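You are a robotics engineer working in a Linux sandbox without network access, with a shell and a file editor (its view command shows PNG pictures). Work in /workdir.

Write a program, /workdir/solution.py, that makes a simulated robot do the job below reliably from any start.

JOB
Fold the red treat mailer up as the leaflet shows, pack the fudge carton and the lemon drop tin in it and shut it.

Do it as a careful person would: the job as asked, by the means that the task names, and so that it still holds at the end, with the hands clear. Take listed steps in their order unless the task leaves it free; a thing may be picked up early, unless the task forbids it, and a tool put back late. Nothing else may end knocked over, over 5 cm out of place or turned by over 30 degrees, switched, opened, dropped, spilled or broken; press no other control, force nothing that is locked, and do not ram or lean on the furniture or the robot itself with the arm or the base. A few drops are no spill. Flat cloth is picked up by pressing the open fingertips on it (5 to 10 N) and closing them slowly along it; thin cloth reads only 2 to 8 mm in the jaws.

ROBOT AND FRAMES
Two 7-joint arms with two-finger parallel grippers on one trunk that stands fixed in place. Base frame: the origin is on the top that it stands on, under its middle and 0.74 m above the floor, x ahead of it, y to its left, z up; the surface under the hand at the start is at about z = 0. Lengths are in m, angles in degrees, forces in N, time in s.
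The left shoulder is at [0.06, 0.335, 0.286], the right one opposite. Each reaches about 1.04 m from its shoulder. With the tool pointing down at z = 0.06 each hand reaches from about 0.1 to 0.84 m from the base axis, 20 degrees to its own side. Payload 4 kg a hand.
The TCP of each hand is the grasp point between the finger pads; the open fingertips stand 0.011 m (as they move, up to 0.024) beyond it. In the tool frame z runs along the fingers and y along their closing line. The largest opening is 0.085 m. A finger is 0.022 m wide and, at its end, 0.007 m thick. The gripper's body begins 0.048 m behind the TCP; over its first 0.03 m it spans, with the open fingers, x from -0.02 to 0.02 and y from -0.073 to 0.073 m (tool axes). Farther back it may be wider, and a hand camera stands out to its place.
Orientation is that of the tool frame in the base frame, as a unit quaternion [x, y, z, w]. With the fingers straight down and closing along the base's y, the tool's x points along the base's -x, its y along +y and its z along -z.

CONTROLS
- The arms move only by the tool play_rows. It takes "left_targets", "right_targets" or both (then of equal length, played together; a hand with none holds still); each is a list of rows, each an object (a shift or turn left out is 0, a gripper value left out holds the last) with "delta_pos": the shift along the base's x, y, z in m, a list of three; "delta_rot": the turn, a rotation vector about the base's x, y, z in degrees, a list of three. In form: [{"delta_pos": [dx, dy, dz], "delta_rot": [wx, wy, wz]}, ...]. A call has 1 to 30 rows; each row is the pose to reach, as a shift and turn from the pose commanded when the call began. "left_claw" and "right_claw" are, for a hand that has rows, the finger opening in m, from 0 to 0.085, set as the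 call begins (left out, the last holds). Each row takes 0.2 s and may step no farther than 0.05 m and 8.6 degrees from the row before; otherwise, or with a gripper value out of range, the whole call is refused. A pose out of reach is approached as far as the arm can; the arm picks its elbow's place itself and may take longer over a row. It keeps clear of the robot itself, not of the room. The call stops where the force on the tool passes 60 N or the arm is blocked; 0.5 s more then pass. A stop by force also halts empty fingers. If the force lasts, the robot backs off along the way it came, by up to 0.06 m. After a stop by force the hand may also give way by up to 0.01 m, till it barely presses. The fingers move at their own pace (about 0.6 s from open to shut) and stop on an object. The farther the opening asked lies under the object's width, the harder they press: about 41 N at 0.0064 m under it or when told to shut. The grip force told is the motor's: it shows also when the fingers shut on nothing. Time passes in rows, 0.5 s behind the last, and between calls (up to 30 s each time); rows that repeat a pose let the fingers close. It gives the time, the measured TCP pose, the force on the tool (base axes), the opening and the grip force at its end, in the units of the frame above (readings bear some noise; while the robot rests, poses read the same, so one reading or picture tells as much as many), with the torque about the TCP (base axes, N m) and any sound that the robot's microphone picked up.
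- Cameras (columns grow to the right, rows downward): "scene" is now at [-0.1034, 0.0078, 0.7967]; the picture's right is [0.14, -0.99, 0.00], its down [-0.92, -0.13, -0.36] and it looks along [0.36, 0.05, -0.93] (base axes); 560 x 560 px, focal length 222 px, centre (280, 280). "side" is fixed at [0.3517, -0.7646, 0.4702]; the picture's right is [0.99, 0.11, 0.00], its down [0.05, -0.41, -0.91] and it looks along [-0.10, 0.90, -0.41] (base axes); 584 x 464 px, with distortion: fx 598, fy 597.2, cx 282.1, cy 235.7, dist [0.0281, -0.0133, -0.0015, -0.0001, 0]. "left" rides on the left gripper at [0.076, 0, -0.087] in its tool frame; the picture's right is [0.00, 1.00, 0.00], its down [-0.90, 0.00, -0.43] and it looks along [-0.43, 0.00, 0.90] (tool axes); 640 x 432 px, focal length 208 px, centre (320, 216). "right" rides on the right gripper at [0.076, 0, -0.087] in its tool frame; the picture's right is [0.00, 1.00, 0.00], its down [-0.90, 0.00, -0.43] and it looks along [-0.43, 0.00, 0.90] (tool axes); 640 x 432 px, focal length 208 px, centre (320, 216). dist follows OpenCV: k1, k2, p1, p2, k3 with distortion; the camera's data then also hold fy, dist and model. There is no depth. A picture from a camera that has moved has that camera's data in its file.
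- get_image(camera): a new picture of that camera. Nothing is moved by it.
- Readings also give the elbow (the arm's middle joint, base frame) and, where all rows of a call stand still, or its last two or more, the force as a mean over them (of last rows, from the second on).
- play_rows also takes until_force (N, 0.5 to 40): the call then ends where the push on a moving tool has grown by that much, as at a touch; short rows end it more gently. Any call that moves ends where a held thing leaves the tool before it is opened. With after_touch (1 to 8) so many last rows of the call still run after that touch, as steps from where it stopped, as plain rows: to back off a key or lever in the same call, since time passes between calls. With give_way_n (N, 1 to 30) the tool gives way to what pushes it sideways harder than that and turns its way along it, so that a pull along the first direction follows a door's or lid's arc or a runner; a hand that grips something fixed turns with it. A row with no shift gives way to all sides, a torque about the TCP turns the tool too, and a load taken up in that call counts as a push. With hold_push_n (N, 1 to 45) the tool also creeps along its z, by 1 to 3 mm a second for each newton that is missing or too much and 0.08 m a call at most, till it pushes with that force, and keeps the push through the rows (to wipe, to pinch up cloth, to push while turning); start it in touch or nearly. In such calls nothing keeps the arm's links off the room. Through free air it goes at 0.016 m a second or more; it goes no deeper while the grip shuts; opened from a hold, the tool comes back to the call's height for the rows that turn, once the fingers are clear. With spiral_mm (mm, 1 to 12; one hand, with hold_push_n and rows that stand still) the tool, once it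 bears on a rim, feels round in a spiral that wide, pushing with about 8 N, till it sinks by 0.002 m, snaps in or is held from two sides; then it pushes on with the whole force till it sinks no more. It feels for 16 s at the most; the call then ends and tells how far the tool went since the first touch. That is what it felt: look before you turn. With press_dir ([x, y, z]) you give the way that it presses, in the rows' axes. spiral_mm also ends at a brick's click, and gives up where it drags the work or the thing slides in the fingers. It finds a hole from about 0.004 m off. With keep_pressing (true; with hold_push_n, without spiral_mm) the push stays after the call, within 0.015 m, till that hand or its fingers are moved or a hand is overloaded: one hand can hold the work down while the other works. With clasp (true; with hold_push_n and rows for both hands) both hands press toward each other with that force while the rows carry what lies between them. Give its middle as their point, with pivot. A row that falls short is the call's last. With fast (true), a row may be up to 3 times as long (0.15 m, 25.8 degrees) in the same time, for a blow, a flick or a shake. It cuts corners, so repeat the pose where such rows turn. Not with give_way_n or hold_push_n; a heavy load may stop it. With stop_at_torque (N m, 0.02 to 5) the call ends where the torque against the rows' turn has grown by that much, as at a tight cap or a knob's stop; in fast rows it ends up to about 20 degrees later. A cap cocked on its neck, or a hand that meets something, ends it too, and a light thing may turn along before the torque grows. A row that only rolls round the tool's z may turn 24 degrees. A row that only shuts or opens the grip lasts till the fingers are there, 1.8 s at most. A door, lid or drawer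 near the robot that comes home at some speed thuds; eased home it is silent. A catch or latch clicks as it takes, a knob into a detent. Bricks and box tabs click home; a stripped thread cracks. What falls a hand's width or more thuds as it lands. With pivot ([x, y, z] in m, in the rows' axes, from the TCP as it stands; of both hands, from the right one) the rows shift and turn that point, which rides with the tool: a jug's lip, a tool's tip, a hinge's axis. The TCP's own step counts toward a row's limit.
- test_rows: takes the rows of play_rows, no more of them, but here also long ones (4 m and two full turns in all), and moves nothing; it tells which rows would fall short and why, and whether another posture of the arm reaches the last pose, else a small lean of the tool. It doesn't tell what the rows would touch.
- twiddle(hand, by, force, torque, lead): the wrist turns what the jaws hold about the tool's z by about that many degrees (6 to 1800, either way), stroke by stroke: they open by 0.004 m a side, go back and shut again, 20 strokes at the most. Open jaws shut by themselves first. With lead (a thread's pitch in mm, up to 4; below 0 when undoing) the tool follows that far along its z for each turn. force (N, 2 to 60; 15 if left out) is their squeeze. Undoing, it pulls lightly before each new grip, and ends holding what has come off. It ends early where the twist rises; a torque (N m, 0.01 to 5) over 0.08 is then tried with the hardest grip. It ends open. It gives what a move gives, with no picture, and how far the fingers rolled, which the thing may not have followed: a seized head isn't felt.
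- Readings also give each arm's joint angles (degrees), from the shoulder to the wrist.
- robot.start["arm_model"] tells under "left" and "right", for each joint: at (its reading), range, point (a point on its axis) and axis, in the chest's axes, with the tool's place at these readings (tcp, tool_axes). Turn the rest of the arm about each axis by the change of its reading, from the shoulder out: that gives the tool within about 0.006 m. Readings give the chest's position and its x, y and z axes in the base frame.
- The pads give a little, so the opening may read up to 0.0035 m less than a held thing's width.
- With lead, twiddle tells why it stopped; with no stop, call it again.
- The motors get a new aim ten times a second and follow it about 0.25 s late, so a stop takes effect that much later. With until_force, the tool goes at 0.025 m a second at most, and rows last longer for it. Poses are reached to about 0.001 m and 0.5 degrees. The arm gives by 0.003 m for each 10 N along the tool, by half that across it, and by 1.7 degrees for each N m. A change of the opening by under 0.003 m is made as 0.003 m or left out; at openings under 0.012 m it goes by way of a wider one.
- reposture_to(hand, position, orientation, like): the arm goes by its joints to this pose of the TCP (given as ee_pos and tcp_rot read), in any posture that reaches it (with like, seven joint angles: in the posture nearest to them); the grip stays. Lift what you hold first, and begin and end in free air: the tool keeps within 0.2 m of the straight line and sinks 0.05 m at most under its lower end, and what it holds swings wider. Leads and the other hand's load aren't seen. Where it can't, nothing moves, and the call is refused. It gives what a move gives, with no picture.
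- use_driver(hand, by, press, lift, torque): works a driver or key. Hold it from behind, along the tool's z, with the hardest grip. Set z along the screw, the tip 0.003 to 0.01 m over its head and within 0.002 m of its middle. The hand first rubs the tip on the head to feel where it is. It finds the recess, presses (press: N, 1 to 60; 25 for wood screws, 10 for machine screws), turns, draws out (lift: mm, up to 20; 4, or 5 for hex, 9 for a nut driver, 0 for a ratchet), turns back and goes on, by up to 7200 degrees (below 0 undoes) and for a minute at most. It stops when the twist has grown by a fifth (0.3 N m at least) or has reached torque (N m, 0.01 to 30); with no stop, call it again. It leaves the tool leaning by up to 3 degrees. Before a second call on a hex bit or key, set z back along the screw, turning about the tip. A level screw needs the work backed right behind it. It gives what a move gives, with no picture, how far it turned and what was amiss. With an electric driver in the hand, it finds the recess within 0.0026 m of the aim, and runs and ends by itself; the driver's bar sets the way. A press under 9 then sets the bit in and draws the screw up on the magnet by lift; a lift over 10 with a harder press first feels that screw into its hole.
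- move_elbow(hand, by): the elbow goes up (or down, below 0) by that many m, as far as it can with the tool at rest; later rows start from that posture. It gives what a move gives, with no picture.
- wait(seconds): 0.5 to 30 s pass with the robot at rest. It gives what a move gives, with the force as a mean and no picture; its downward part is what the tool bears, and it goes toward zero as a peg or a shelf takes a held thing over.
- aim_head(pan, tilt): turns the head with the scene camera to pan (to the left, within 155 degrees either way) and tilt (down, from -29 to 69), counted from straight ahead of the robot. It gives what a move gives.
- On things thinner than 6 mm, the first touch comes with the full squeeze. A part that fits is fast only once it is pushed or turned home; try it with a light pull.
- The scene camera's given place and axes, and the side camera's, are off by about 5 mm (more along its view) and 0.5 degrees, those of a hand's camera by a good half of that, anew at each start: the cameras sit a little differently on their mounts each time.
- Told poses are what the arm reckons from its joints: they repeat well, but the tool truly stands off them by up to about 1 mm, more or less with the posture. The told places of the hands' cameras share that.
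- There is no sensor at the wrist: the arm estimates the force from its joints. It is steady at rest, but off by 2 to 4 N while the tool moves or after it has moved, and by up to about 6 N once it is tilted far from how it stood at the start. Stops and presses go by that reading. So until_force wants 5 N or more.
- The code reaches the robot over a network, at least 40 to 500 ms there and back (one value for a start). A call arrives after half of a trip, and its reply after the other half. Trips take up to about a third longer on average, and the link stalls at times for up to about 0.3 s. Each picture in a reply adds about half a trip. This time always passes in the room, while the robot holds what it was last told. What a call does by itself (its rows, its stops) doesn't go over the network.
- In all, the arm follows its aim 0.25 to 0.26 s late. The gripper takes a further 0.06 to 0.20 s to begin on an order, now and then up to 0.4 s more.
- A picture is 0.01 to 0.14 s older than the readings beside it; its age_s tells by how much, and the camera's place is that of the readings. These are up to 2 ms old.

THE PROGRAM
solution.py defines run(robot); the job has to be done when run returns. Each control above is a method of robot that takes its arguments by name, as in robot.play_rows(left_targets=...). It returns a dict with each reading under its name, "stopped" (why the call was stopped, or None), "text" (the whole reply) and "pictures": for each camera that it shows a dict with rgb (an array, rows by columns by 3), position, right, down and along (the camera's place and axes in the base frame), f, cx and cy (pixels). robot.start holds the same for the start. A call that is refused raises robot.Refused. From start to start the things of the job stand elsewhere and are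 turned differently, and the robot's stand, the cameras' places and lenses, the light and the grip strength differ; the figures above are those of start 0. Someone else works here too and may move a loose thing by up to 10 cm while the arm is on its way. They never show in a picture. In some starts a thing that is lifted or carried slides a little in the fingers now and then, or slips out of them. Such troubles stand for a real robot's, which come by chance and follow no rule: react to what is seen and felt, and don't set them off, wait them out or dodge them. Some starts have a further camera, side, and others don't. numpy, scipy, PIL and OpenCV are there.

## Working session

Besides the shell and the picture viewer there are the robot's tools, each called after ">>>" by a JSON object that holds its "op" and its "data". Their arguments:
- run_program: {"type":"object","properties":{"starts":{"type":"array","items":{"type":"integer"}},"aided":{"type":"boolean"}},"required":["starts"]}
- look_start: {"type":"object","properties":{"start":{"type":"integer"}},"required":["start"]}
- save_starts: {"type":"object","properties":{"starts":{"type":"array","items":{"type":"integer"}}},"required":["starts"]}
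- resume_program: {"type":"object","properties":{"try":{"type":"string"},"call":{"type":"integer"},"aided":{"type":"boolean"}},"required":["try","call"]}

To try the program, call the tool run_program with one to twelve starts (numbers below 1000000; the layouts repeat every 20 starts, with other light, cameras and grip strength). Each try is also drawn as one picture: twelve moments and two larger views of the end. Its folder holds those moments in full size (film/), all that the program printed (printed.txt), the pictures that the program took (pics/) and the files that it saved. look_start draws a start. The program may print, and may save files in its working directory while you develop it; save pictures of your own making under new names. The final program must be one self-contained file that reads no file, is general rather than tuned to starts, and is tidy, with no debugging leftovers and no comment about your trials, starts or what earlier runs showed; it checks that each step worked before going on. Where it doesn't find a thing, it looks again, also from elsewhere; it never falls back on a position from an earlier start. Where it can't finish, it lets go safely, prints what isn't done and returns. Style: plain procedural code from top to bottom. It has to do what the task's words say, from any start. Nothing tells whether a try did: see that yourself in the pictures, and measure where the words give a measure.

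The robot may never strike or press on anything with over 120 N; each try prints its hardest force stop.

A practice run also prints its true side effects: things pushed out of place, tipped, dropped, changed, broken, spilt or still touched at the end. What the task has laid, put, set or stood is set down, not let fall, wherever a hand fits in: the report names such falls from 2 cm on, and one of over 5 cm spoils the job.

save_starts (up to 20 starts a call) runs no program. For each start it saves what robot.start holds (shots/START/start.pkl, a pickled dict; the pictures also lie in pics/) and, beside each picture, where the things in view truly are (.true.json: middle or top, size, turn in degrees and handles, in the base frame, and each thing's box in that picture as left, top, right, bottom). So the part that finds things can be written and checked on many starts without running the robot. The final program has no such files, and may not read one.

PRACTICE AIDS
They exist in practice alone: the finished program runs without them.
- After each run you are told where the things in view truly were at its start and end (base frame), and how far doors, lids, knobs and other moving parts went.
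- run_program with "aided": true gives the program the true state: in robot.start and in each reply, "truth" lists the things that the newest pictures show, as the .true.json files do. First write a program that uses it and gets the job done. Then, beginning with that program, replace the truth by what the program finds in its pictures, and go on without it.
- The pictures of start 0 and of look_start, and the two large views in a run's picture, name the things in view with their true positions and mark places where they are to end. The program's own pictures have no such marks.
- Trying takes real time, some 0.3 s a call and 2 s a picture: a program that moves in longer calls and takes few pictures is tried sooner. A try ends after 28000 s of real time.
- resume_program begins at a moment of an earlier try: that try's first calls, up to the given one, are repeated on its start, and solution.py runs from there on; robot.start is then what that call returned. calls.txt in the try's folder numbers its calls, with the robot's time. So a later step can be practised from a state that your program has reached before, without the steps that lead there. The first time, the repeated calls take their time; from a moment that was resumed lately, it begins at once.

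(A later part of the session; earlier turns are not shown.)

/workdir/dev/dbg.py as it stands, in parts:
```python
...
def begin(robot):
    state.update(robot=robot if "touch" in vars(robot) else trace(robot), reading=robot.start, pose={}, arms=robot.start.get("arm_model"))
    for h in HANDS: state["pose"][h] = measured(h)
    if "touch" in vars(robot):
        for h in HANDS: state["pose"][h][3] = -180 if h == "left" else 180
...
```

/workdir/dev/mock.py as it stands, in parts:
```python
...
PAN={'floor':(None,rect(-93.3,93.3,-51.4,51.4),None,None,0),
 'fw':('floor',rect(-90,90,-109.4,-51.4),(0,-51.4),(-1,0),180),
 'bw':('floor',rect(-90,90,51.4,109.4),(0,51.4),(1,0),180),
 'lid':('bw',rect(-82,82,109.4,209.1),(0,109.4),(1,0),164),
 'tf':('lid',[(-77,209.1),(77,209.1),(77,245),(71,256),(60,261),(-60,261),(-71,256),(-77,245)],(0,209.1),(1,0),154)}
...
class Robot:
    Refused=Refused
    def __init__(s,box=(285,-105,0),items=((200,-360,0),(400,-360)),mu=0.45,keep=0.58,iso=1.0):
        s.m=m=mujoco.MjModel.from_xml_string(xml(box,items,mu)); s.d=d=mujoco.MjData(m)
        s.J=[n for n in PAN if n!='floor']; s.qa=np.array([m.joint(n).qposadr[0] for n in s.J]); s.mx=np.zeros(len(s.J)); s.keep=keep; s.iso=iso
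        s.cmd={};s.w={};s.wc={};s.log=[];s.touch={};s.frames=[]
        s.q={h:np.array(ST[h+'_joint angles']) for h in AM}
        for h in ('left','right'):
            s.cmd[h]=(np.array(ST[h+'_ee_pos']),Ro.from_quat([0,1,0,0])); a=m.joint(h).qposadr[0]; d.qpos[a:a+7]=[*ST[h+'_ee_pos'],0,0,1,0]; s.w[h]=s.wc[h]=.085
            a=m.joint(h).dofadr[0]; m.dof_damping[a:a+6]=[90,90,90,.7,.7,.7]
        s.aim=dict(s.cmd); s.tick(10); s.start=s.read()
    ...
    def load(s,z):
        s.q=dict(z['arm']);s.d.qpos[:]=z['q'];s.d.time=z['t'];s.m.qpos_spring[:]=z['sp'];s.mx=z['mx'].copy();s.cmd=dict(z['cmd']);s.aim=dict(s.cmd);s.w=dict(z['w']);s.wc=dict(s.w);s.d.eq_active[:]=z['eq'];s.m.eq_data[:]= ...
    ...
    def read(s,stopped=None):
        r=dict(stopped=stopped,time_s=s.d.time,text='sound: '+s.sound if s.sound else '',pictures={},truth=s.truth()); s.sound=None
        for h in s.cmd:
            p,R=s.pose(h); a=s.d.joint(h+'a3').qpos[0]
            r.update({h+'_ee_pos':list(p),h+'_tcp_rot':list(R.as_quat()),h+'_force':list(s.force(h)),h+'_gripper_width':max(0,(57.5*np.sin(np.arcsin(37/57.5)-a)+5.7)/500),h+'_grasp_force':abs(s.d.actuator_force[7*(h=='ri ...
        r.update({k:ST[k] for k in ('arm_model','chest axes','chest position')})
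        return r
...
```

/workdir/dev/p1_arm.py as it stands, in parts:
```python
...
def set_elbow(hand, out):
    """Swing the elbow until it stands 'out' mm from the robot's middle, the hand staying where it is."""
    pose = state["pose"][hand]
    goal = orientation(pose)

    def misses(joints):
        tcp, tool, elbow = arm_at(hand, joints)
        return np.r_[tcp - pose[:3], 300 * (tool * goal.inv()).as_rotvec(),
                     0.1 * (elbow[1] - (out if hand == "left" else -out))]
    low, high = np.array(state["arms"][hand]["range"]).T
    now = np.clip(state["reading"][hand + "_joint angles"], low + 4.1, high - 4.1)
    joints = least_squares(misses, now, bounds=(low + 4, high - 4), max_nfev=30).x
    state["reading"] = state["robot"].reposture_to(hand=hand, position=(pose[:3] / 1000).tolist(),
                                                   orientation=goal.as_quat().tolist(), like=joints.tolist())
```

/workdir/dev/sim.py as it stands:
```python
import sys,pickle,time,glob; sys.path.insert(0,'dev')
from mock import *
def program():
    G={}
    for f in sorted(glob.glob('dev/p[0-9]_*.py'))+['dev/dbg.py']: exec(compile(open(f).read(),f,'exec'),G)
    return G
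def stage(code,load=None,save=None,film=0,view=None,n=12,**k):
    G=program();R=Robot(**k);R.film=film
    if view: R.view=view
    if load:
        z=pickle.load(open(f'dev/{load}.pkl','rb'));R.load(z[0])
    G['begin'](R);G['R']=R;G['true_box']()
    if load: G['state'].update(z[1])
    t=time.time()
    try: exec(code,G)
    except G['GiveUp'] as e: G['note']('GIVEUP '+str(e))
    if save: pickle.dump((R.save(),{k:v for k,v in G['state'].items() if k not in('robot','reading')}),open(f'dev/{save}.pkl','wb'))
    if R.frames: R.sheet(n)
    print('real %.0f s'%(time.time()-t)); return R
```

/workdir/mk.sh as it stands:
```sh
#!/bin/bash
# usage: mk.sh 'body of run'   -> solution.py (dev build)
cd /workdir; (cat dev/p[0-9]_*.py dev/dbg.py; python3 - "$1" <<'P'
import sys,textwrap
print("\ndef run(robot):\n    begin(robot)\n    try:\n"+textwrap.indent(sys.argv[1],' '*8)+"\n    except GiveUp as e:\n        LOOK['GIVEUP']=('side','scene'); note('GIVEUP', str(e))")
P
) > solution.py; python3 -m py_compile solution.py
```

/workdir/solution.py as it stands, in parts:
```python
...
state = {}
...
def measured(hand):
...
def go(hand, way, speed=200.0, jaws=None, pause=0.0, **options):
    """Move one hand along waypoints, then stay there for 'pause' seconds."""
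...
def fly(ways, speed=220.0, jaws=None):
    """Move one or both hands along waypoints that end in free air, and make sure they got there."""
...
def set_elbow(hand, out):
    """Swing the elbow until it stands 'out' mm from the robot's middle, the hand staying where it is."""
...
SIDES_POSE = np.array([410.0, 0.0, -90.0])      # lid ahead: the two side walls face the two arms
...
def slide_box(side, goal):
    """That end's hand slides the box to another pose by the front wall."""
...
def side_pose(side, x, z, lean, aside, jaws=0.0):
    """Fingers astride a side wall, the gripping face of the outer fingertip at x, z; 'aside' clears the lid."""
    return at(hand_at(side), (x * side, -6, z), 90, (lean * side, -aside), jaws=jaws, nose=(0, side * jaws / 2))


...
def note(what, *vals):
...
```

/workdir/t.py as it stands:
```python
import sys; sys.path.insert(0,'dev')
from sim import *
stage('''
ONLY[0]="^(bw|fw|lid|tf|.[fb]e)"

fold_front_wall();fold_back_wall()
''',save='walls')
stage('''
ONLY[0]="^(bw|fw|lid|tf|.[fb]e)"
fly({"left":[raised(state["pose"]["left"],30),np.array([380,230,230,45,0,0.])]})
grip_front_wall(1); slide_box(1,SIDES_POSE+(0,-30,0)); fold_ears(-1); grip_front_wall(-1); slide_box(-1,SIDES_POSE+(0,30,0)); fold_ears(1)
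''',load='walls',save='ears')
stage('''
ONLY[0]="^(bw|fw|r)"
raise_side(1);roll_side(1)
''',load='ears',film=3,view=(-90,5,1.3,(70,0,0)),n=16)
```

```bash
cd /workdir; sed -i "s/friction=\"1.2\" priority/friction=\"0.9\" priority/; s/keep=0.58,iso=1.0):/keep=0.58,iso=1.0,curl=True):/" dev/mock.py; python3 - <<'E'
s=open('dev/mock.py').read()
s=s.replace("        s.J=[n for n in PAN","        if not curl:\n            for h in ('left','right'):\n                for k in 'ab': m.joint(h+k+'4').range[0]=-.002\n        s.J=[n for n in PAN")
open('dev/mock.py','w').write(s)
E
sed -i "s/''',save='walls')/''',save='walls',curl=False)/" t.py; python3 t.py
```

```text
  18 lift R d[0. 0. 0.] z54.5 F[  0 -14   6] 1.9 | off -0.2 2.3 0.3 tilt 0 fw=31 || Relbow~OUT:370
  25 lift R d[0. 0. 0.] z48.2 F[ 0 -5  1] 15.1 | off -0.5 2.2 0.3 tilt 0 fw=46 || Relbow~OUT:449
  37 swung right [ 0.5 -3.2 11. ] | off -0.2 2.4 0.4 tilt 0 fw=140 lfe=-7 rfe=-7 || Relbow~OUT:477
  39 front wall  | off -0.3 2.1 0.3 tilt 0 fw=85 lfe=-3 rfe=-3 || Relbow~OUT:444
  53 lift L d[0. 0. 0.] z51.6 F[ 1 14  6] 0.3 | off 0.2 -0.7 0.3 tilt 0 fw=85 lfe=-3 rfe=-3 tf=32 || Relbow~OUT:427
  61 lift L d[0. 0. 0.] z45.1 F[0 4 1] 13.3 | off 0.3 -0.4 0.3 tilt 0 fw=85 lfe=-3 rfe=-3 tf=48 || Lelbow~OUT:359
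  64 swung left [ 0.1  4.7 -0.8] | off 0.3 -0.3 0.3 tilt 0 fw=85 lfe=-3 rfe=-3 tf=105 || Lelbow~OUT:396
  66 tuck  | off 0.3 -0.2 0.3 tilt 0 fw=85 lfe=-3 rfe=-3 tf=56 || Lelbow~OUT:364
  75 gripped 2.0 | off 0.6 -1.2 0.3 tilt 0 fw=84 lfe=-3 rfe=-3 tf=89 || Relbow~OUT:412
  81 drawn [0.8 1.8 2.3] [-2.1 -0.7 36.1] | off -0.3 -2.0 0.7 tilt 0 bw=80 fw=84 lfe=-3 lid=23 rfe=-3 || 
  89 let go  | off 0.3 -1.6 0.8 tilt 0 bw=38 fw=83 lfe=-3 lid=4 rfe=-3 tf=47 || Relbow~OUT:421
 111 swung [0.3 5.4 8.4] | off 1.4 -5.8 2.2 tilt 0 bw=141 fw=81 lbe=-8 lfe=-3 lid=2 rbe=-9 rfe=-3 tf=52 || Rpada~riw:14 Rpadb~riw:13 Lwrist~WIDE:5 Lback~tf:5 Llinka~lid:4
 114 back wall  | off 1.4 -5.7 2.2 tilt 0 bw=84 fw=80 lbe=-3 lfe=-3 lid=4 rbe=-3 rfe=-3 tf=52 || Rpada~riw:13 Rpadb~riw:13
real 17 s
 128 slid  | off 2.2 0.1 0.1 tilt 0 bw=82 fw=90 lbe=-3 lfe=-3 lid=3 rbe=-3 rfe=-3 tf=52 || Rpada~riw:7 Rpadb~riw:7 Ra~CURL:14 Rb~CURL:14 Relbow~OUT:379
 138 ear L d[-0.2  0.2 -0.2] z44.8 F[-1  4  0] | off 5.6 2.0 -2.0 tilt 0 bw=71 fw=90 lbe=140 lfe=-3 lid=-4 rbe=-3 rfe=-3 tf=52 || Lbkb~lbe:1 Lelbow~OUT:342 Lpadb~lbe:2 Lpada~lbe:6 Lcoupa~llw:6
 147 ear L d[ 0.3 -0.6 -0.3] z51.9 F[2 2 0] | off 3.1 -0.7 0.5 tilt 0 bw=83 fw=90 lbe=80 lfe=161 lid=2 rbe=-3 rfe=-3 tf=52 || Lcoupa~llw:2 Lpada~lbe:2 Lpadb~lbe:1 Lbka~lfe:1 Lpada~lfe:1 Lpadb~lfe:2 Lbkb~lfe:3
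 149 ears  | off 3.1 -0.0 0.1 tilt 0 bw=82 fw=90 lbe=80 lfe=94 lid=3 rbe=-3 rfe=-3 tf=52 || Lbkb~lfe:2 Lpadb~lfe:1
 158 slid  | off 3.2 -0.0 -0.1 tilt 0 bw=82 fw=90 lbe=80 lfe=93 lid=3 rbe=-3 rfe=-3 tf=52 || 
 167 ear R d[-0.2  0.  -0.3] z44.6 F[-1 -4  0] | off 0.5 2.0 1.8 tilt 1 bw=68 fw=90 lbe=80 lfe=93 lid=-5 rbe=144 rfe=-3 tf=52 || Relbow~OUT:566 Rbka~rbe:1 Rpada~rbe:4 Rpadb~rbe:10 Rcoupb~rlw:5
 176 ear R d[ 0.3  0.8 -0.3] z51.9 F[ 2 -1  1] | off 2.8 -0.8 -0.4 tilt 0 bw=82 fw=90 lbe=80 lfe=93 lid=3 rbe=83 rfe=164 tf=52 || Rcoupb~rlw:2 Rpadb~rbe:2 Relbow~OUT:566 Rpada~rbe:1 Rbkb~rfe:1 Rpadb~rfe:2 Rpada~rfe:4 Rbka~rfe:3
 178 ears  | off 2.8 -0.1 -0.1 tilt 0 bw=81 fw=90 lbe=80 lfe=93 lid=3 rbe=83 rfe=95 tf=51 || Rbka~rfe:2 Rpada~rfe:1 Relbow~OUT:357
real 7 s
 186 caught  | off 2.5 0.2 0.1 tilt 0 bw=82 fw=90 rbe=83 rfe=95 riw=8 rlw=17 row=18 rwt=9 || Relbow~OUT:525 Rbkb~riw:1
 190 over R d[ 0.2 -0.1 -0.2] z78.9 F[ 1 -5  0] | off 1.8 -0.4 -0.1 tilt 0 bw=81 fw=90 rbe=91 rfe=95 riw=32 rlw=17 row=91 rwt=41 || Rbkb~riw:1 Relbow~OUT:520 Rpadb~riw:2 Rpada~row:4
 192 rolled R d[-0.2  0.3  1.2] z48.7 F[ 0 -4  6] | off 1.6 -0.0 0.2 tilt 0 bw=81 fw=90 rbe=90 rfe=95 riw=68 rlw=17 row=90 rwt=80 || Rpada~row:13 Rpadb~riw:4 Relbow~OUT:358
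 195 pinched 8.3 R d[ 0.  -0.7  1.2] z49.7 F[ 1 -8  6] | off 0.6 0.2 0.3 tilt 0 bw=82 fw=90 rbe=90 rfe=90 riw=96 rlw=17 row=90 rwt=85 || Rpada~row:13 Rpadb~riw:25
 197 pushed 8.4 R d[-0.4 -0.6  7.3] z48.8 F[ 3 -8 27] | off 0.4 -0.1 0.2 tilt 0 bw=82 fw=90 rbe=90 rfe=90 riw=91 rlw=17 row=90 rwt=90 || Rpada~row:13 Rpadb~riw:26
 200 side  | off 2.5 -0.0 0.0 tilt 0 bw=83 fw=90 rbe=90 rfe=90 riw=91 rlw=17 row=89 rwt=88 || Rpada~row:11 Rpadb~riw:18
real 3 s
```

View /workdir/v.png

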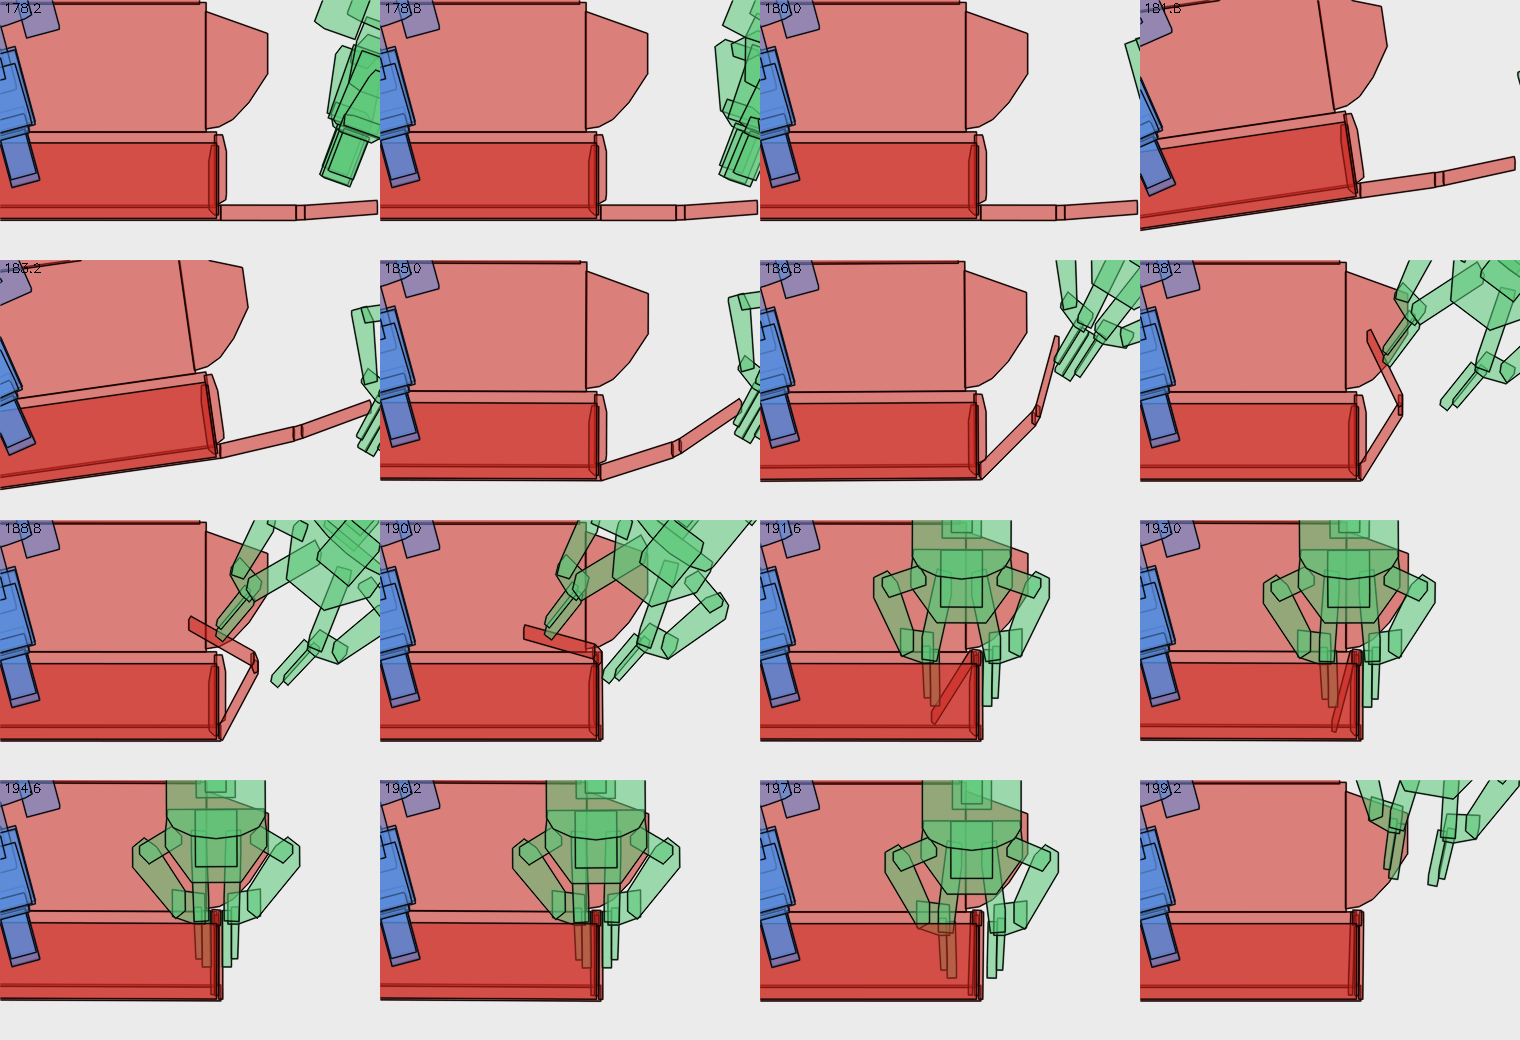

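```bash
cd /workdir; sed -i 's/arms=robot.start.get("arm_model"))/arms=robot.start.get("arm_model") or ARMS)/' dev/dbg.py; python3 - <<'E'
import pickle
a=pickle.load(open('/workdir/shots/0/start.pkl','rb'))['arm_model']
open('/workdir/dev/dbg.py','a').write("ARMS = %r\n"%a)
E
./mk.sh 'LOOK["h"]=("side",); ONLY[0]="^(l|bw|fw)"; ELB[0]=1
state["box"]=SIDES_POSE+(0,-30,0); state["holder"]="right"
side=-1;hand="left"
go(hand,[side_pose(side,100,50,10,20,60),side_pose(side,125,80,25,12,85),side_pose(side,140,130,20,5,85)],60.,jaws=85);state["pose"][hand]=measured(hand)
set_elbow(hand,230)
fly({hand:[side_pose(side,165,70,40,5,85)]})
go(hand,[side_pose(side,145,42,48,6,85),side_pose(side,120,48,48,8,85),side_pose(side,97,52,48,10,85)],60.);note("h","upright",err(hand))
go(hand,[side_pose(side,97,52,46,12,60)],40.,jaws=60,pause=.4);note("h",opening(hand),err(hand))
go(hand,[side_pose(side,97,50,34,15,48)],40.,jaws=48,pause=.4);note("h",opening(hand),err(hand))
go(hand,[side_pose(side,97,40,18,20,42)],40.,jaws=42,pause=.4);note("h",opening(hand),err(hand))
go(hand,[side_pose(side,96,28,4,22,32)],40.,jaws=32,pause=.4);note("h",opening(hand),err(hand))
for w in (20,13,9):
    go(hand, [side_pose(side, 95, 22, 0, 22, w)], 40.0, jaws=w,pause=.4);note("h",opening(hand),err(hand))
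go(hand, [side_pose(side, 95, 14, 0, 22, 9)], 25.0,pause=.4);note("h",opening(hand),err(hand))'
```

```text
(no output)
```

>>> {"op": "resume_program", "data": {"try": "030_start13", "call": 174, "aided": true}}

```text
start 13: the program ran to its end; ended at 288 s after 3 calls; force stops 0; side effects: treat box front is still touched; picture: runs/035_start13/film.png
truly, at the start (base frame, m): red treat mailer middle [0.36, -0.087, 0.002], turned -29.0 degrees; fudge carton middle [0.44, -0.376, 0.009], turned -93.0 degrees; red treat mailer inside top [0.362, -0.084, 0.003], turned -29.0 degrees; lemon drop tin middle [0.256, -0.338, 0.009], turned -63.0 degrees; red treat mailer back wall middle [0.399, -0.017, 0.002], turned to -0.0 degrees (shut 90.0, open 0.0); red treat mailer front wall middle [0.321, -0.157, 0.002], turned to 0.0 degrees (shut 90.0, open 0.0); red treat mailer left back ear middle [0.3, 0.037, 0.002], turned to 0.0 degrees (shut 90.0, open 0.0); red treat mailer left outer wall middle [0.253, -0.027, 0.002], turned to -0.0 degrees (shut 90.0, open 0.0); red treat mailer right back ear middle [0.497, -0.073, 0.002], turned to 0.0 degrees (shut 90.0, open 0.0); red treat mailer lid middle [0.438, 0.052, 0.002], turned to -0.0 degrees (shut 90.0, open 0.0); red treat mailer right outer wall middle [0.467, -0.147, 0.002], turned to -0.0 degrees (shut 90.0, open 0.0); red treat mailer left wall top middle [0.225, -0.011, 0.002], turned to -0.0 degrees (shut 90.0, open 0.0); red treat mailer left front ear middle [0.223, -0.101, 0.002], turned to -0.0 degrees (shut 90.0, open 0.0); red treat mailer left lid wing middle [0.348, 0.103, 0.002], turned to 0.0 degrees (shut 90.0, open 0.0); red treat mailer right front ear middle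 [0.419, -0.211, 0.002], turned to -0.0 degrees (shut 90.0, open 0.0); red treat mailer right wall top middle [0.495, -0.163, 0.002], turned to -0.0 degrees (shut 90.0, open 0.0)
truly, at the end (base frame, m): red treat mailer middle [0.41, -0.031, 0.002], turned -90.0 degrees; fudge carton middle [0.44, -0.376, 0.009], turned -93.0 degrees; red treat mailer inside top [0.414, -0.031, 0.003], turned -90.0 degrees; lemon drop tin middle [0.256, -0.338, 0.009], turned -63.0 degrees; red treat mailer right front ear middle [0.381, -0.122, 0.03], turned to 87.1 degrees (shut 90.0, open 0.0); red treat mailer left inner wall middle [0.41, 0.089, 0.08], turned to 17.3 degrees (shut 90.0, open 0.0); red treat mailer front wall middle [0.358, -0.031, 0.031], turned to 89.7 degrees (shut 90.0, open 0.0); red treat mailer right inner wall middle [0.411, -0.14, 0.065], turned to 71.1 degrees (shut 90.0, open 0.0); red treat mailer left wall top middle [0.41, 0.099, 0.05], turned to 42.9 degrees (shut 90.0, open 0.0); red treat mailer right outer wall middle [0.41, -0.144, 0.024], turned to 48.0 degrees (shut 90.0, open 0.0); red treat mailer left lid wing middle [0.484, 0.072, 0.107], turned to 0.1 degrees (shut 90.0, open 0.0); red treat mailer right wall top middle [0.41, -0.164, 0.048], turned to 32.4 degrees (shut 90.0, open 0.0); red treat mailer left front ear middle [0.381, 0.059, 0.03], turned to 88.5 degrees (shut 90.0, open 0.0); red treat mailer right back ear middle [0.446, -0.125, 0.033], turned to 79.9 degrees (shut 90.0, open 0.0); red treat mailer left outer wall middle [0.41, 0.081, 0.024], turned to 50.0 degrees (shut 90.0, open 0.0); red treat mailer left back ear middle [0.445, 0.063, 0.033], turned to 77.8 degrees (shut 90.0, open 0.0)
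truly, parts that move: red treat mailer back wall turns from 90 (shut) to 0 (open) degrees: -0 at the start, -0 to -0 on the way, -0 at the end; red treat mailer front wall turns from 90 (shut) to 0 (open) degrees: 0 at the start, 0 to 90.3 on the way, 89.7 at the end; red treat mailer left back ear turns from 90 (shut) to 0 (open) degrees: 0 at the start, 0 to 88.8 on the way, 77.8 at the end; red treat mailer left outer wall turns from 90 (shut) to 0 (open) degrees: -0 at the start, -0 to 86.6 on the way, 50 at the end; red treat mailer right back ear turns from 90 (shut) to 0 (open) degrees: 0 at the start, 0 to 79.9 on the way, 79.9 at the end; red treat mailer lid turns from 90 (shut) to 0 (open) degrees: -0 at the start, -0 to -0 on the way, -0 at the end; red treat mailer right outer wall turns from 90 (shut) to 0 (open) degrees: -0 at the start, -0 to 48 on the way, 48 at the end; red treat mailer left wall top turns from 90 (shut) to 0 (open) degrees: -0 at the start, -0 to 76.8 on the way, 42.9 at the end
     > stopped in row 11 (left hand): the arm was blocked (upper arm on somet
 288 GIVEUP the left hand was stopped: stopped in row 11 (left hand): the arm was blocked (upper arm on something outside); the commanded pose is now the measured one | off 1.0 -0.0 0.0 tilt 0 fw=90 lbe=78 lfe=88 liw=17 low=50 lwt=43 | elb L[39 63] R[-34  62] q7 103 27
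```

```bash
cd /workdir; python3 - <<'E'
s=open('solution.py').read()
s=s.replace("""        go(hand,[side_pose(side,100,50,10,20,60),side_pose(side,125,80,25,12,85),side_pose(side,140,130,20,5,85)],60.,jaws=85);state["pose"][hand]=measured(hand)
""","""        go(hand,[side_pose(side,100,50,5,20,60),side_pose(side,110,70,8,15,85)],60.,jaws=85);state["pose"][hand]=measured(hand)
        state["reading"]=robot.move_elbow(hand=hand,by=0.1);note("elbow",state["reading"]["text"][:200])
        go(hand,[side_pose(side,140,130,8,10,85)],60.)
""")
open('solution.py','w').write(s)
E
```

```text
(no output)
```

>>> {"op": "resume_program", "data": {"try": "030_start13", "call": 174, "aided": true}}

```text
start 13: the program ran to its end; ended at 294 s after 7 calls; force stops 0; side effects: treat box front is still touched; picture: runs/036_start13/film.png
truly, at the start (base frame, m): red treat mailer middle [0.36, -0.087, 0.002], turned -29.0 degrees; fudge carton middle [0.44, -0.376, 0.009], turned -93.0 degrees; red treat mailer inside top [0.362, -0.084, 0.003], turned -29.0 degrees; lemon drop tin middle [0.256, -0.338, 0.009], turned -63.0 degrees; red treat mailer back wall middle [0.399, -0.017, 0.002], turned to -0.0 degrees (shut 90.0, open 0.0); red treat mailer front wall middle [0.321, -0.157, 0.002], turned to 0.0 degrees (shut 90.0, open 0.0); red treat mailer left back ear middle [0.3, 0.037, 0.002], turned to 0.0 degrees (shut 90.0, open 0.0); red treat mailer left outer wall middle [0.253, -0.027, 0.002], turned to -0.0 degrees (shut 90.0, open 0.0); red treat mailer right back ear middle [0.497, -0.073, 0.002], turned to 0.0 degrees (shut 90.0, open 0.0); red treat mailer lid middle [0.438, 0.052, 0.002], turned to -0.0 degrees (shut 90.0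, open 0.0); red treat mailer right outer wall middle [0.467, -0.147, 0.002], turned to -0.0 degrees (shut 90.0, open 0.0); red treat mailer left wall top middle [0.225, -0.011, 0.002], turned to -0.0 degrees (shut 90.0, open 0.0); red treat mailer left front ear middle [0.223, -0.101, 0.002], turned to -0.0 degrees (shut 90.0, open 0.0); red treat mailer left lid wing middle [0.348, 0.103, 0.002], turned to 0.0 degrees (shut 90.0, open 0.0); red treat mailer right front ear middle [0.419, -0.211, 0.002], turned to -0.0 degrees (shut 90.0, open 0.0); red treat mailer right wall top middle [0.495, -0.163, 0.002], turned to -0.0 degrees (shut 90.0, open 0.0)
truly, at the end (base frame, m): red treat mailer middle [0.41, -0.031, 0.002], turned -90.0 degrees; fudge carton middle [0.44, -0.376, 0.009], turned -93.0 degrees; red treat mailer inside top [0.414, -0.031, 0.003], turned -90.0 degrees; lemon drop tin middle [0.256, -0.338, 0.009], turned -63.0 degrees; red treat mailer right front ear middle [0.381, -0.122, 0.03], turned to 87.1 degrees (shut 90.0, open 0.0); red treat mailer left inner wall middle [0.41, 0.089, 0.079], turned to 18.3 degrees (shut 90.0, open 0.0); red treat mailer front wall middle [0.359, -0.031, 0.031], turned to 89.6 degrees (shut 90.0, open 0.0); red treat mailer right inner wall middle [0.411, -0.139, 0.065], turned to 71.0 degrees (shut 90.0, open 0.0); red treat mailer right outer wall middle [0.41, -0.144, 0.024], turned to 48.0 degrees (shut 90.0, open 0.0); red treat mailer left wall top middle [0.41, 0.099, 0.05], turned to 42.9 degrees (shut 90.0, open 0.0); red treat mailer right wall top middle [0.411, -0.164, 0.049], turned to 32.4 degrees (shut 90.0, open 0.0); red treat mailer left lid wing middle [0.485, 0.072, 0.107], turned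 to 0.1 degrees (shut 90.0, open 0.0); red treat mailer right back ear middle [0.446, -0.125, 0.033], turned to 79.9 degrees (shut 90.0, open 0.0); red treat mailer left front ear middle [0.381, 0.059, 0.03], turned to 88.4 degrees (shut 90.0, open 0.0); red treat mailer left outer wall middle [0.41, 0.081, 0.024], turned to 49.9 degrees (shut 90.0, open 0.0); red treat mailer left back ear middle [0.446, 0.064, 0.033], turned to 77.7 degrees (shut 90.0, open 0.0)
truly, parts that move: red treat mailer back wall turns from 90 (shut) to 0 (open) degrees: -0 at the start, -0 to -0 on the way, -0 at the end; red treat mailer front wall turns from 90 (shut) to 0 (open) degrees: 0 at the start, 0 to 90.3 on the way, 89.6 at the end; red treat mailer left back ear turns from 90 (shut) to 0 (open) degrees: 0 at the start, 0 to 88.8 on the way, 77.7 at the end; red treat mailer left outer wall turns from 90 (shut) to 0 (open) degrees: -0 at the start, -0 to 86.6 on the way, 49.9 at the end; red treat mailer right back ear turns from 90 (shut) to 0 (open) degrees: 0 at the start, 0 to 79.9 on the way, 79.9 at the end; red treat mailer lid turns from 90 (shut) to 0 (open) degrees: -0 at the start, -0 to -0 on the way, -0 at the end; red treat mailer right outer wall turns from 90 (shut) to 0 (open) degrees: -0 at the start, -0 to 48 on the way, 48 at the end; red treat mailer left wall top turns from 90 (shut) to 0 (open) degrees: -0 at the start, -0 to 76.8 on the way, 42.9 at the end
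 287 elbow time_s: 287.4
left_ee_pos: [0.3987, 0.0429, 0.075]
left_tcp_rot: [0.989, -0.005, 0.131, 0.062]
left_force: [0.3, 0.3, 1.0]
left_torque: [0.19, 0.19, -0.12]
left_gripper_width: 0.0851
left_grasp_force: | elb L[19 65] R[-34  62] q7 109 27
     > stopped in row 4 (left hand): the arm was blocked (upper arm on someth
 293 GIVEUP a hand was stopped on its way: stopped in row 4 (left hand): the arm was blocked (upper arm on something outside); the commanded pose is now the measured one | off 1.0 -0.0 0.0 tilt 0 fw=90 lbe=78 lfe=88 liw=18 low=50 lwt=43 | elb L[37 65] R[-34  62] q7 151 27
```

```bash
cd /workdir; python3 - <<'E'
s=open('solution.py').read()
s=s.replace(""";note("elbow",state["reading"]["text"][:200])""",""";note("elbow",np.array(state["reading"]["left_joint angles"]))""")
s=s.replace("""        set_elbow(hand,230)
""","""        slide_box(1,SIDES_POSE+(0,-130,0));fly({hand:[side_pose(side,165,130,25,0,85)]});note("q",np.array(state["reading"]["left_joint angles"]))
        set_elbow(hand,150);note("q",np.array(state["reading"]["left_joint angles"]))
""")
open('solution.py','w').write(s)
E
```

```text
(no output)
```

>>> {"op": "resume_program", "data": {"try": "030_start13", "call": 174, "aided": true}}

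```text
start 13: the program ran to its end; ended at 295 s after 9 calls; force stops 0; side effects: treat box front is still touched; picture: runs/037_start13/film.png
truly, at the start (base frame, m): red treat mailer middle [0.36, -0.087, 0.002], turned -29.0 degrees; fudge carton middle [0.44, -0.376, 0.009], turned -93.0 degrees; red treat mailer inside top [0.362, -0.084, 0.003], turned -29.0 degrees; lemon drop tin middle [0.256, -0.338, 0.009], turned -63.0 degrees; red treat mailer back wall middle [0.399, -0.017, 0.002], turned to -0.0 degrees (shut 90.0, open 0.0); red treat mailer front wall middle [0.321, -0.157, 0.002], turned to 0.0 degrees (shut 90.0, open 0.0); red treat mailer left back ear middle [0.3, 0.037, 0.002], turned to 0.0 degrees (shut 90.0, open 0.0); red treat mailer left outer wall middle [0.253, -0.027, 0.002], turned to -0.0 degrees (shut 90.0, open 0.0); red treat mailer right back ear middle [0.497, -0.073, 0.002], turned to 0.0 degrees (shut 90.0, open 0.0); red treat mailer lid middle [0.438, 0.052, 0.002], turned to -0.0 degrees (shut 90.0, open 0.0); red treat mailer right outer wall middle [0.467, -0.147, 0.002], turned to -0.0 degrees (shut 90.0, open 0.0); red treat mailer left wall top middle [0.225, -0.011, 0.002], turned to -0.0 degrees (shut 90.0, open 0.0); red treat mailer left front ear middle [0.223, -0.101, 0.002], turned to -0.0 degrees (shut 90.0, open 0.0); red treat mailer left lid wing middle [0.348, 0.103, 0.002], turned to 0.0 degrees (shut 90.0, open 0.0); red treat mailer right front ear middle [0.419, -0.211, 0.002], turned to -0.0 degrees (shut 90.0, open 0.0); red treat mailer right wall top middle [0.495, -0.163, 0.002], turned to -0.0 degrees (shut 90.0, open 0.0)
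truly, at the end (base frame, m): red treat mailer middle [0.411, -0.131, 0.002], turned -90.0 degrees; fudge carton middle [0.44, -0.376, 0.009], turned -93.0 degrees; red treat mailer inside top [0.415, -0.131, 0.003], turned -90.0 degrees; lemon drop tin middle [0.256, -0.338, 0.009], turned -63.0 degrees; red treat mailer right front ear middle [0.381, -0.222, 0.029], turned to 87.1 degrees (shut 90.0, open 0.0); red treat mailer left inner wall middle [0.412, -0.011, 0.079], turned to 18.3 degrees (shut 90.0, open 0.0); red treat mailer front wall middle [0.359, -0.131, 0.031], turned to 89.6 degrees (shut 90.0, open 0.0); red treat mailer right inner wall middle [0.41, -0.239, 0.065], turned to 71.0 degrees (shut 90.0, open 0.0); red treat mailer right outer wall middle [0.41, -0.244, 0.023], turned to 48.0 degrees (shut 90.0, open 0.0); red treat mailer left wall top middle [0.412, 0.0, 0.05], turned to 42.8 degrees (shut 90.0, open 0.0); red treat mailer right wall top middle [0.41, -0.264, 0.048], turned to 32.4 degrees (shut 90.0, open 0.0); red treat mailer left lid wing middle [0.487, -0.028, 0.107], turned to 0.1 degrees (shut 90.0, open 0.0); red treat mailer right back ear middle [0.446, -0.225, 0.033], turned to 79.9 degrees (shut 90.0, open 0.0); red treat mailer left outer wall middle [0.411, -0.019, 0.024], turned to 49.8 degrees (shut 90.0, open 0.0); red treat mailer left front ear middle [0.382, -0.04, 0.029], turned to 88.4 degrees (shut 90.0, open 0.0); red treat mailer left back ear middle [0.447, -0.036, 0.033], turned to 77.7 degrees (shut 90.0, open 0.0)
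truly, parts that move: red treat mailer back wall turns from 90 (shut) to 0 (open) degrees: -0 at the start, -0 to 77.8 on the way, 77.5 at the end; red treat mailer front wall turns from 90 (shut) to 0 (open) degrees: 0 at the start, 0 to 90.3 on the way, 89.6 at the end; red treat mailer left back ear turns from 90 (shut) to 0 (open) degrees: 0 at the start, 0 to 88.8 on the way, 77.7 at the end; red treat mailer left outer wall turns from 90 (shut) to 0 (open) degrees: -0 at the start, -0 to 86.6 on the way, 49.8 at the end; red treat mailer right back ear turns from 90 (shut) to 0 (open) degrees: 0 at the start, 0 to 79.9 on the way, 79.9 at the end; red treat mailer lid turns from 90 (shut) to 0 (open) degrees: -0 at the start, -0.6 to -0 on the way, -0.6 at the end; red treat mailer right outer wall turns from 90 (shut) to 0 (open) degrees: -0 at the start, -0 to 48 on the way, 48 at the end; red treat mailer left wall top turns from 90 (shut) to 0 (open) degrees: -0 at the start, -0 to 76.8 on the way, 42.8 at the end
 287 elbow [  41.8   30.3   -2.7  121.9 -150.9  -13.5  109.2] | elb L[19 65] R[-34  62] q7 109 27
 291 slid  | elb L[29 67] R[-43  62] q7 122 37
 292 q [  -6.2   36.9  -54.   109.8 -161.   -31.2  127.5] | elb L[36 63] R[-43  62] q7 127 37
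 293 q [  -5.2   35.9  -51.9  109.9 -164.5  -30.6  130.7] | elb L[36 63] R[-43  62] q7 130 37
     > stopped in row 2 (left hand): the arm was blocked (upper arm on someth
 294 GIVEUP a hand was stopped on its way: stopped in row 2 (left hand): the arm was blocked (upper arm on something outside); the commanded pose is now the measured one | off 1.0 1.0 0.0 tilt 0 fw=90 lbe=78 lfe=88 liw=18 low=50 lwt=43 | elb L[39 60] R[-43  62] q7 129 37
```

```bash
cd /workdir; python3 - <<'E'
s=open('dev/p1_arm.py').read()
a=s.index("    low, high =");b=s.index("    state[\"reading\"] = state")
s=s[:a]+'''    low, high = np.array(state["arms"][hand]["range"]).T + [[4.0], [-4.0]]
    low[[1, 5]] = 5.0
    fits = [least_squares(misses, (60, 25, 60, 115, -40, 60, roll), bounds=(low, high), max_nfev=25)
            for roll in (-90, 90)]
    joints = min(fits, key=lambda fit: fit.cost).x
'''+s[b:]
open('dev/p1_arm.py','w').write(s)
E
./mk.sh 'LOOK["h"]=("side",); ONLY[0]="^(l|bw|fw)"; ELB[0]=1
state["box"]=SIDES_POSE+(0,-130,0); state["holder"]="right"
side=-1;hand="left"
fly({hand:[side_pose(side,200,200,10,0,85)]})
set_elbow(hand,170);note("q",np.array(state["reading"]["left_joint angles"]))
fly({hand:[side_pose(side,165,70,40,5,85)]})
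go(hand,[side_pose(side,145,42,48,6,85),side_pose(side,120,48,48,8,85),side_pose(side,97,52,48,10,85)],60.);note("h","upright",err(hand))
go(hand,[side_pose(side,97,52,46,12,60)],40.,jaws=60,pause=.4);note("h",opening(hand),err(hand))
go(hand,[side_pose(side,97,50,34,15,48)],40.,jaws=48,pause=.4);note("h",opening(hand),err(hand))
go(hand,[side_pose(side,97,40,18,20,42)],40.,jaws=42,pause=.4);note("h",opening(hand),err(hand))
go(hand,[side_pose(side,96,28,4,22,32)],40.,jaws=32,pause=.4);note("h",opening(hand),err(hand))
for w in (20,13,9):
    go(hand, [side_pose(side, 95, 22, 0, 22, w)], 40.0, jaws=w,pause=.4);note("h",opening(hand),err(hand))
go(hand, [side_pose(side, 95, 14, 0, 22, 9)], 25.0,pause=.4);note("h",opening(hand),err(hand))'; tail -5 runs/037_start13/calls.txt
```

```text
179 292.3 s play_rows
180 293.2 s reposture_to
181 294.3 s play_rows
182 294.4 s get_image
183 294.5 s get_image
```

>>> {"op": "resume_program", "data": {"try": "037_start13", "call": 179, "aided": true}}

```text
start 13: the program ran to its end; ended at 322 s after 22 calls; force stops 0; side effects: treat box front is still touched; treat box left side is still touched; treat box left inner is still touched; picture: runs/038_start13/film.png
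truly, at the start (base frame, m): red treat mailer middle [0.36, -0.087, 0.002], turned -29.0 degrees; fudge carton middle [0.44, -0.376, 0.009], turned -93.0 degrees; red treat mailer inside top [0.362, -0.084, 0.003], turned -29.0 degrees; lemon drop tin middle [0.256, -0.338, 0.009], turned -63.0 degrees; red treat mailer back wall middle [0.399, -0.017, 0.002], turned to -0.0 degrees (shut 90.0, open 0.0); red treat mailer front wall middle [0.321, -0.157, 0.002], turned to 0.0 degrees (shut 90.0, open 0.0); red treat mailer left back ear middle [0.3, 0.037, 0.002], turned to 0.0 degrees (shut 90.0, open 0.0); red treat mailer left outer wall middle [0.253, -0.027, 0.002], turned to -0.0 degrees (shut 90.0, open 0.0); red treat mailer right back ear middle [0.497, -0.073, 0.002], turned to 0.0 degrees (shut 90.0, open 0.0); red treat mailer lid middle [0.438, 0.052, 0.002], turned to -0.0 degrees (shut 90.0, open 0.0); red treat mailer right outer wall middle [0.467, -0.147, 0.002], turned to -0.0 degrees (shut 90.0, open 0.0); red treat mailer left wall top middle [0.225, -0.011, 0.002], turned to -0.0 degrees (shut 90.0, open 0.0); red treat mailer left front ear middle [0.223, -0.101, 0.002], turned to -0.0 degrees (shut 90.0, open 0.0); red treat mailer left lid wing middle [0.348, 0.103, 0.002], turned to 0.0 degrees (shut 90.0, open 0.0); red treat mailer right front ear middle [0.419, -0.211, 0.002], turned to -0.0 degrees (shut 90.0, open 0.0); red treat mailer right wall top middle [0.495, -0.163, 0.002], turned to -0.0 degrees (shut 90.0, open 0.0)
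truly, at the end (base frame, m): red treat mailer middle [0.411, -0.131, 0.002], turned -90.0 degrees; fudge carton middle [0.44, -0.376, 0.009], turned -93.0 degrees; red treat mailer inside top [0.415, -0.131, 0.003], turned -90.0 degrees; lemon drop tin middle [0.256, -0.338, 0.009], turned -63.0 degrees; red treat mailer left front ear middle [0.382, -0.041, 0.03], turned to 89.9 degrees (shut 90.0, open 0.0); red treat mailer left inner wall middle [0.411, -0.044, 0.035], turned to 121.6 degrees (shut 90.0, open 0.0); red treat mailer left outer wall middle [0.411, -0.038, 0.031], turned to 90.5 degrees (shut 90.0, open 0.0); red treat mailer left wall top middle [0.411, -0.041, 0.062], turned to 57.8 degrees (shut 90.0, open 0.0); red treat mailer right front ear middle [0.381, -0.222, 0.029], turned to 87.1 degrees (shut 90.0, open 0.0); red treat mailer left back ear middle [0.446, -0.041, 0.034], turned to 89.9 degrees (shut 90.0, open 0.0); red treat mailer front wall middle [0.359, -0.13, 0.031], turned to 89.6 degrees (shut 90.0, open 0.0); red treat mailer right inner wall middle [0.41, -0.239, 0.065], turned to 71.0 degrees (shut 90.0, open 0.0); red treat mailer right outer wall middle [0.41, -0.244, 0.023], turned to 48.0 degrees (shut 90.0, open 0.0); red treat mailer right wall top middle [0.41, -0.264, 0.048], turned to 32.4 degrees (shut 90.0, open 0.0); red treat mailer right back ear middle [0.445, -0.225, 0.033], turned to 79.9 degrees (shut 90.0, open 0.0); red treat mailer left lid wing middle [0.485, -0.028, 0.108], turned to 0.1 degrees (shut 90.0, open 0.0)
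truly, parts that move: red treat mailer back wall turns from 90 (shut) to 0 (open) degrees: -0 at the start, -0 to 78.1 on the way, 78.1 at the end; red treat mailer front wall turns from 90 (shut) to 0 (open) degrees: 0 at the start, 0 to 90.3 on the way, 89.6 at the end; red treat mailer left back ear turns from 90 (shut) to 0 (open) degrees: 0 at the start, 0 to 90 on the way, 89.9 at the end; red treat mailer left outer wall turns from 90 (shut) to 0 (open) degrees: -0 at the start, -0 to 90.5 on the way, 90.5 at the end; red treat mailer right back ear turns from 90 (shut) to 0 (open) degrees: 0 at the start, 0 to 79.9 on the way, 79.9 at the end; red treat mailer lid turns from 90 (shut) to 0 (open) degrees: -0 at the start, -0.6 to -0 on the way, -0.6 at the end; red treat mailer right outer wall turns from 90 (shut) to 0 (open) degrees: -0 at the start, -0 to 48 on the way, 48 at the end; red treat mailer left wall top turns from 90 (shut) to 0 (open) degrees: -0 at the start, -0 to 76.8 on the way, 57.8 at the end
 303 q [ 64.4  23.7  40.7 100.1 -28.3  59.8 -12.9] | elb L[18 67] R[-43  62] q7 -12 37
 307 h upright L d[-0.3  0.8 -0.3] z90.3 F[ 1  2 -1] | off 1.0 -0.0 0.0 tilt 0 fw=90 lbe=88 lfe=89 liw=18 low=85 lwt=42 | elb L[17 60] R[-43  62] q7 84 39
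 308 h 60.4 L d[-0.1  0.5  0.4] z86.6 F[0 1 1] | off 1.0 1.0 0.0 tilt 0 fw=90 lbe=88 lfe=89 liw=18 low=85 lwt=42 | elb L[17 60] R[-43  62] q7 89 38
 310 h 48.3 L d[0.1 0.3 0.7] z80.9 F[0 1 1] | off 1.0 1.0 0.0 tilt 0 fw=90 lbe=88 lfe=89 liw=24 low=85 lwt=55 | elb L[15 63] R[-43  62] q7 83 38
 311 h 41.4 L d[0.  0.2 1. ] z67.2 F[1 0 2] | off 1.0 1.0 0.0 tilt 0 fw=90 lbe=89 lfe=89 liw=42 low=87 lwt=72 | elb L[12 63] R[-42  62] q7 77 38
 313 h 31.9 L d[-0.7 -0.6  0.9] z51.6 F[ 1 -1  4] | off 1.0 1.0 0.0 tilt 0 fw=90 lbe=89 lfe=89 liw=82 low=88 lwt=65 | elb L[10 61] R[-42  62] q7 80 38
 314 h 21.3 L d[ 0.3 -1.1  4.1] z48.5 F[ 1 -3  8] | off 1.0 1.0 -1.0 tilt 0 fw=90 lbe=89 lfe=89 liw=102 low=89 lwt=60 | elb L[ 9 61] R[-42  62] q7 82 38
 316 h 16.0 L d[-0.3 -1.3  1.6] z46.1 F[ 1 -3  5] | off 0.0 1.0 0.0 tilt 0 fw=90 lbe=89 lfe=89 liw=112 low=90 lwt=58 | elb L[ 9 61] R[-43  62] q7 81 38
 318 h 9.5 L d[-0.5 -0.9  0.6] z45.1 F[ 0 -3  3] | off 1.0 1.0 0.0 tilt 0 fw=90 lbe=90 lfe=90 liw=122 low=90 lwt=57 | elb L[ 9 60] R[-43  62] q7 82 38
     > stopped in row 4 (left hand): the held thing left the tool; the comman
 321 h 9.1 L d[-0.4 -0.9 -0.1] z36.4 F[ 0 -3  0] | off 1.0 1.0 0.0 tilt 0 fw=90 lbe=90 lfe=90 liw=122 low=90 lwt=58 | elb L[ 8 60] R[-43  62] q7 81 38
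```

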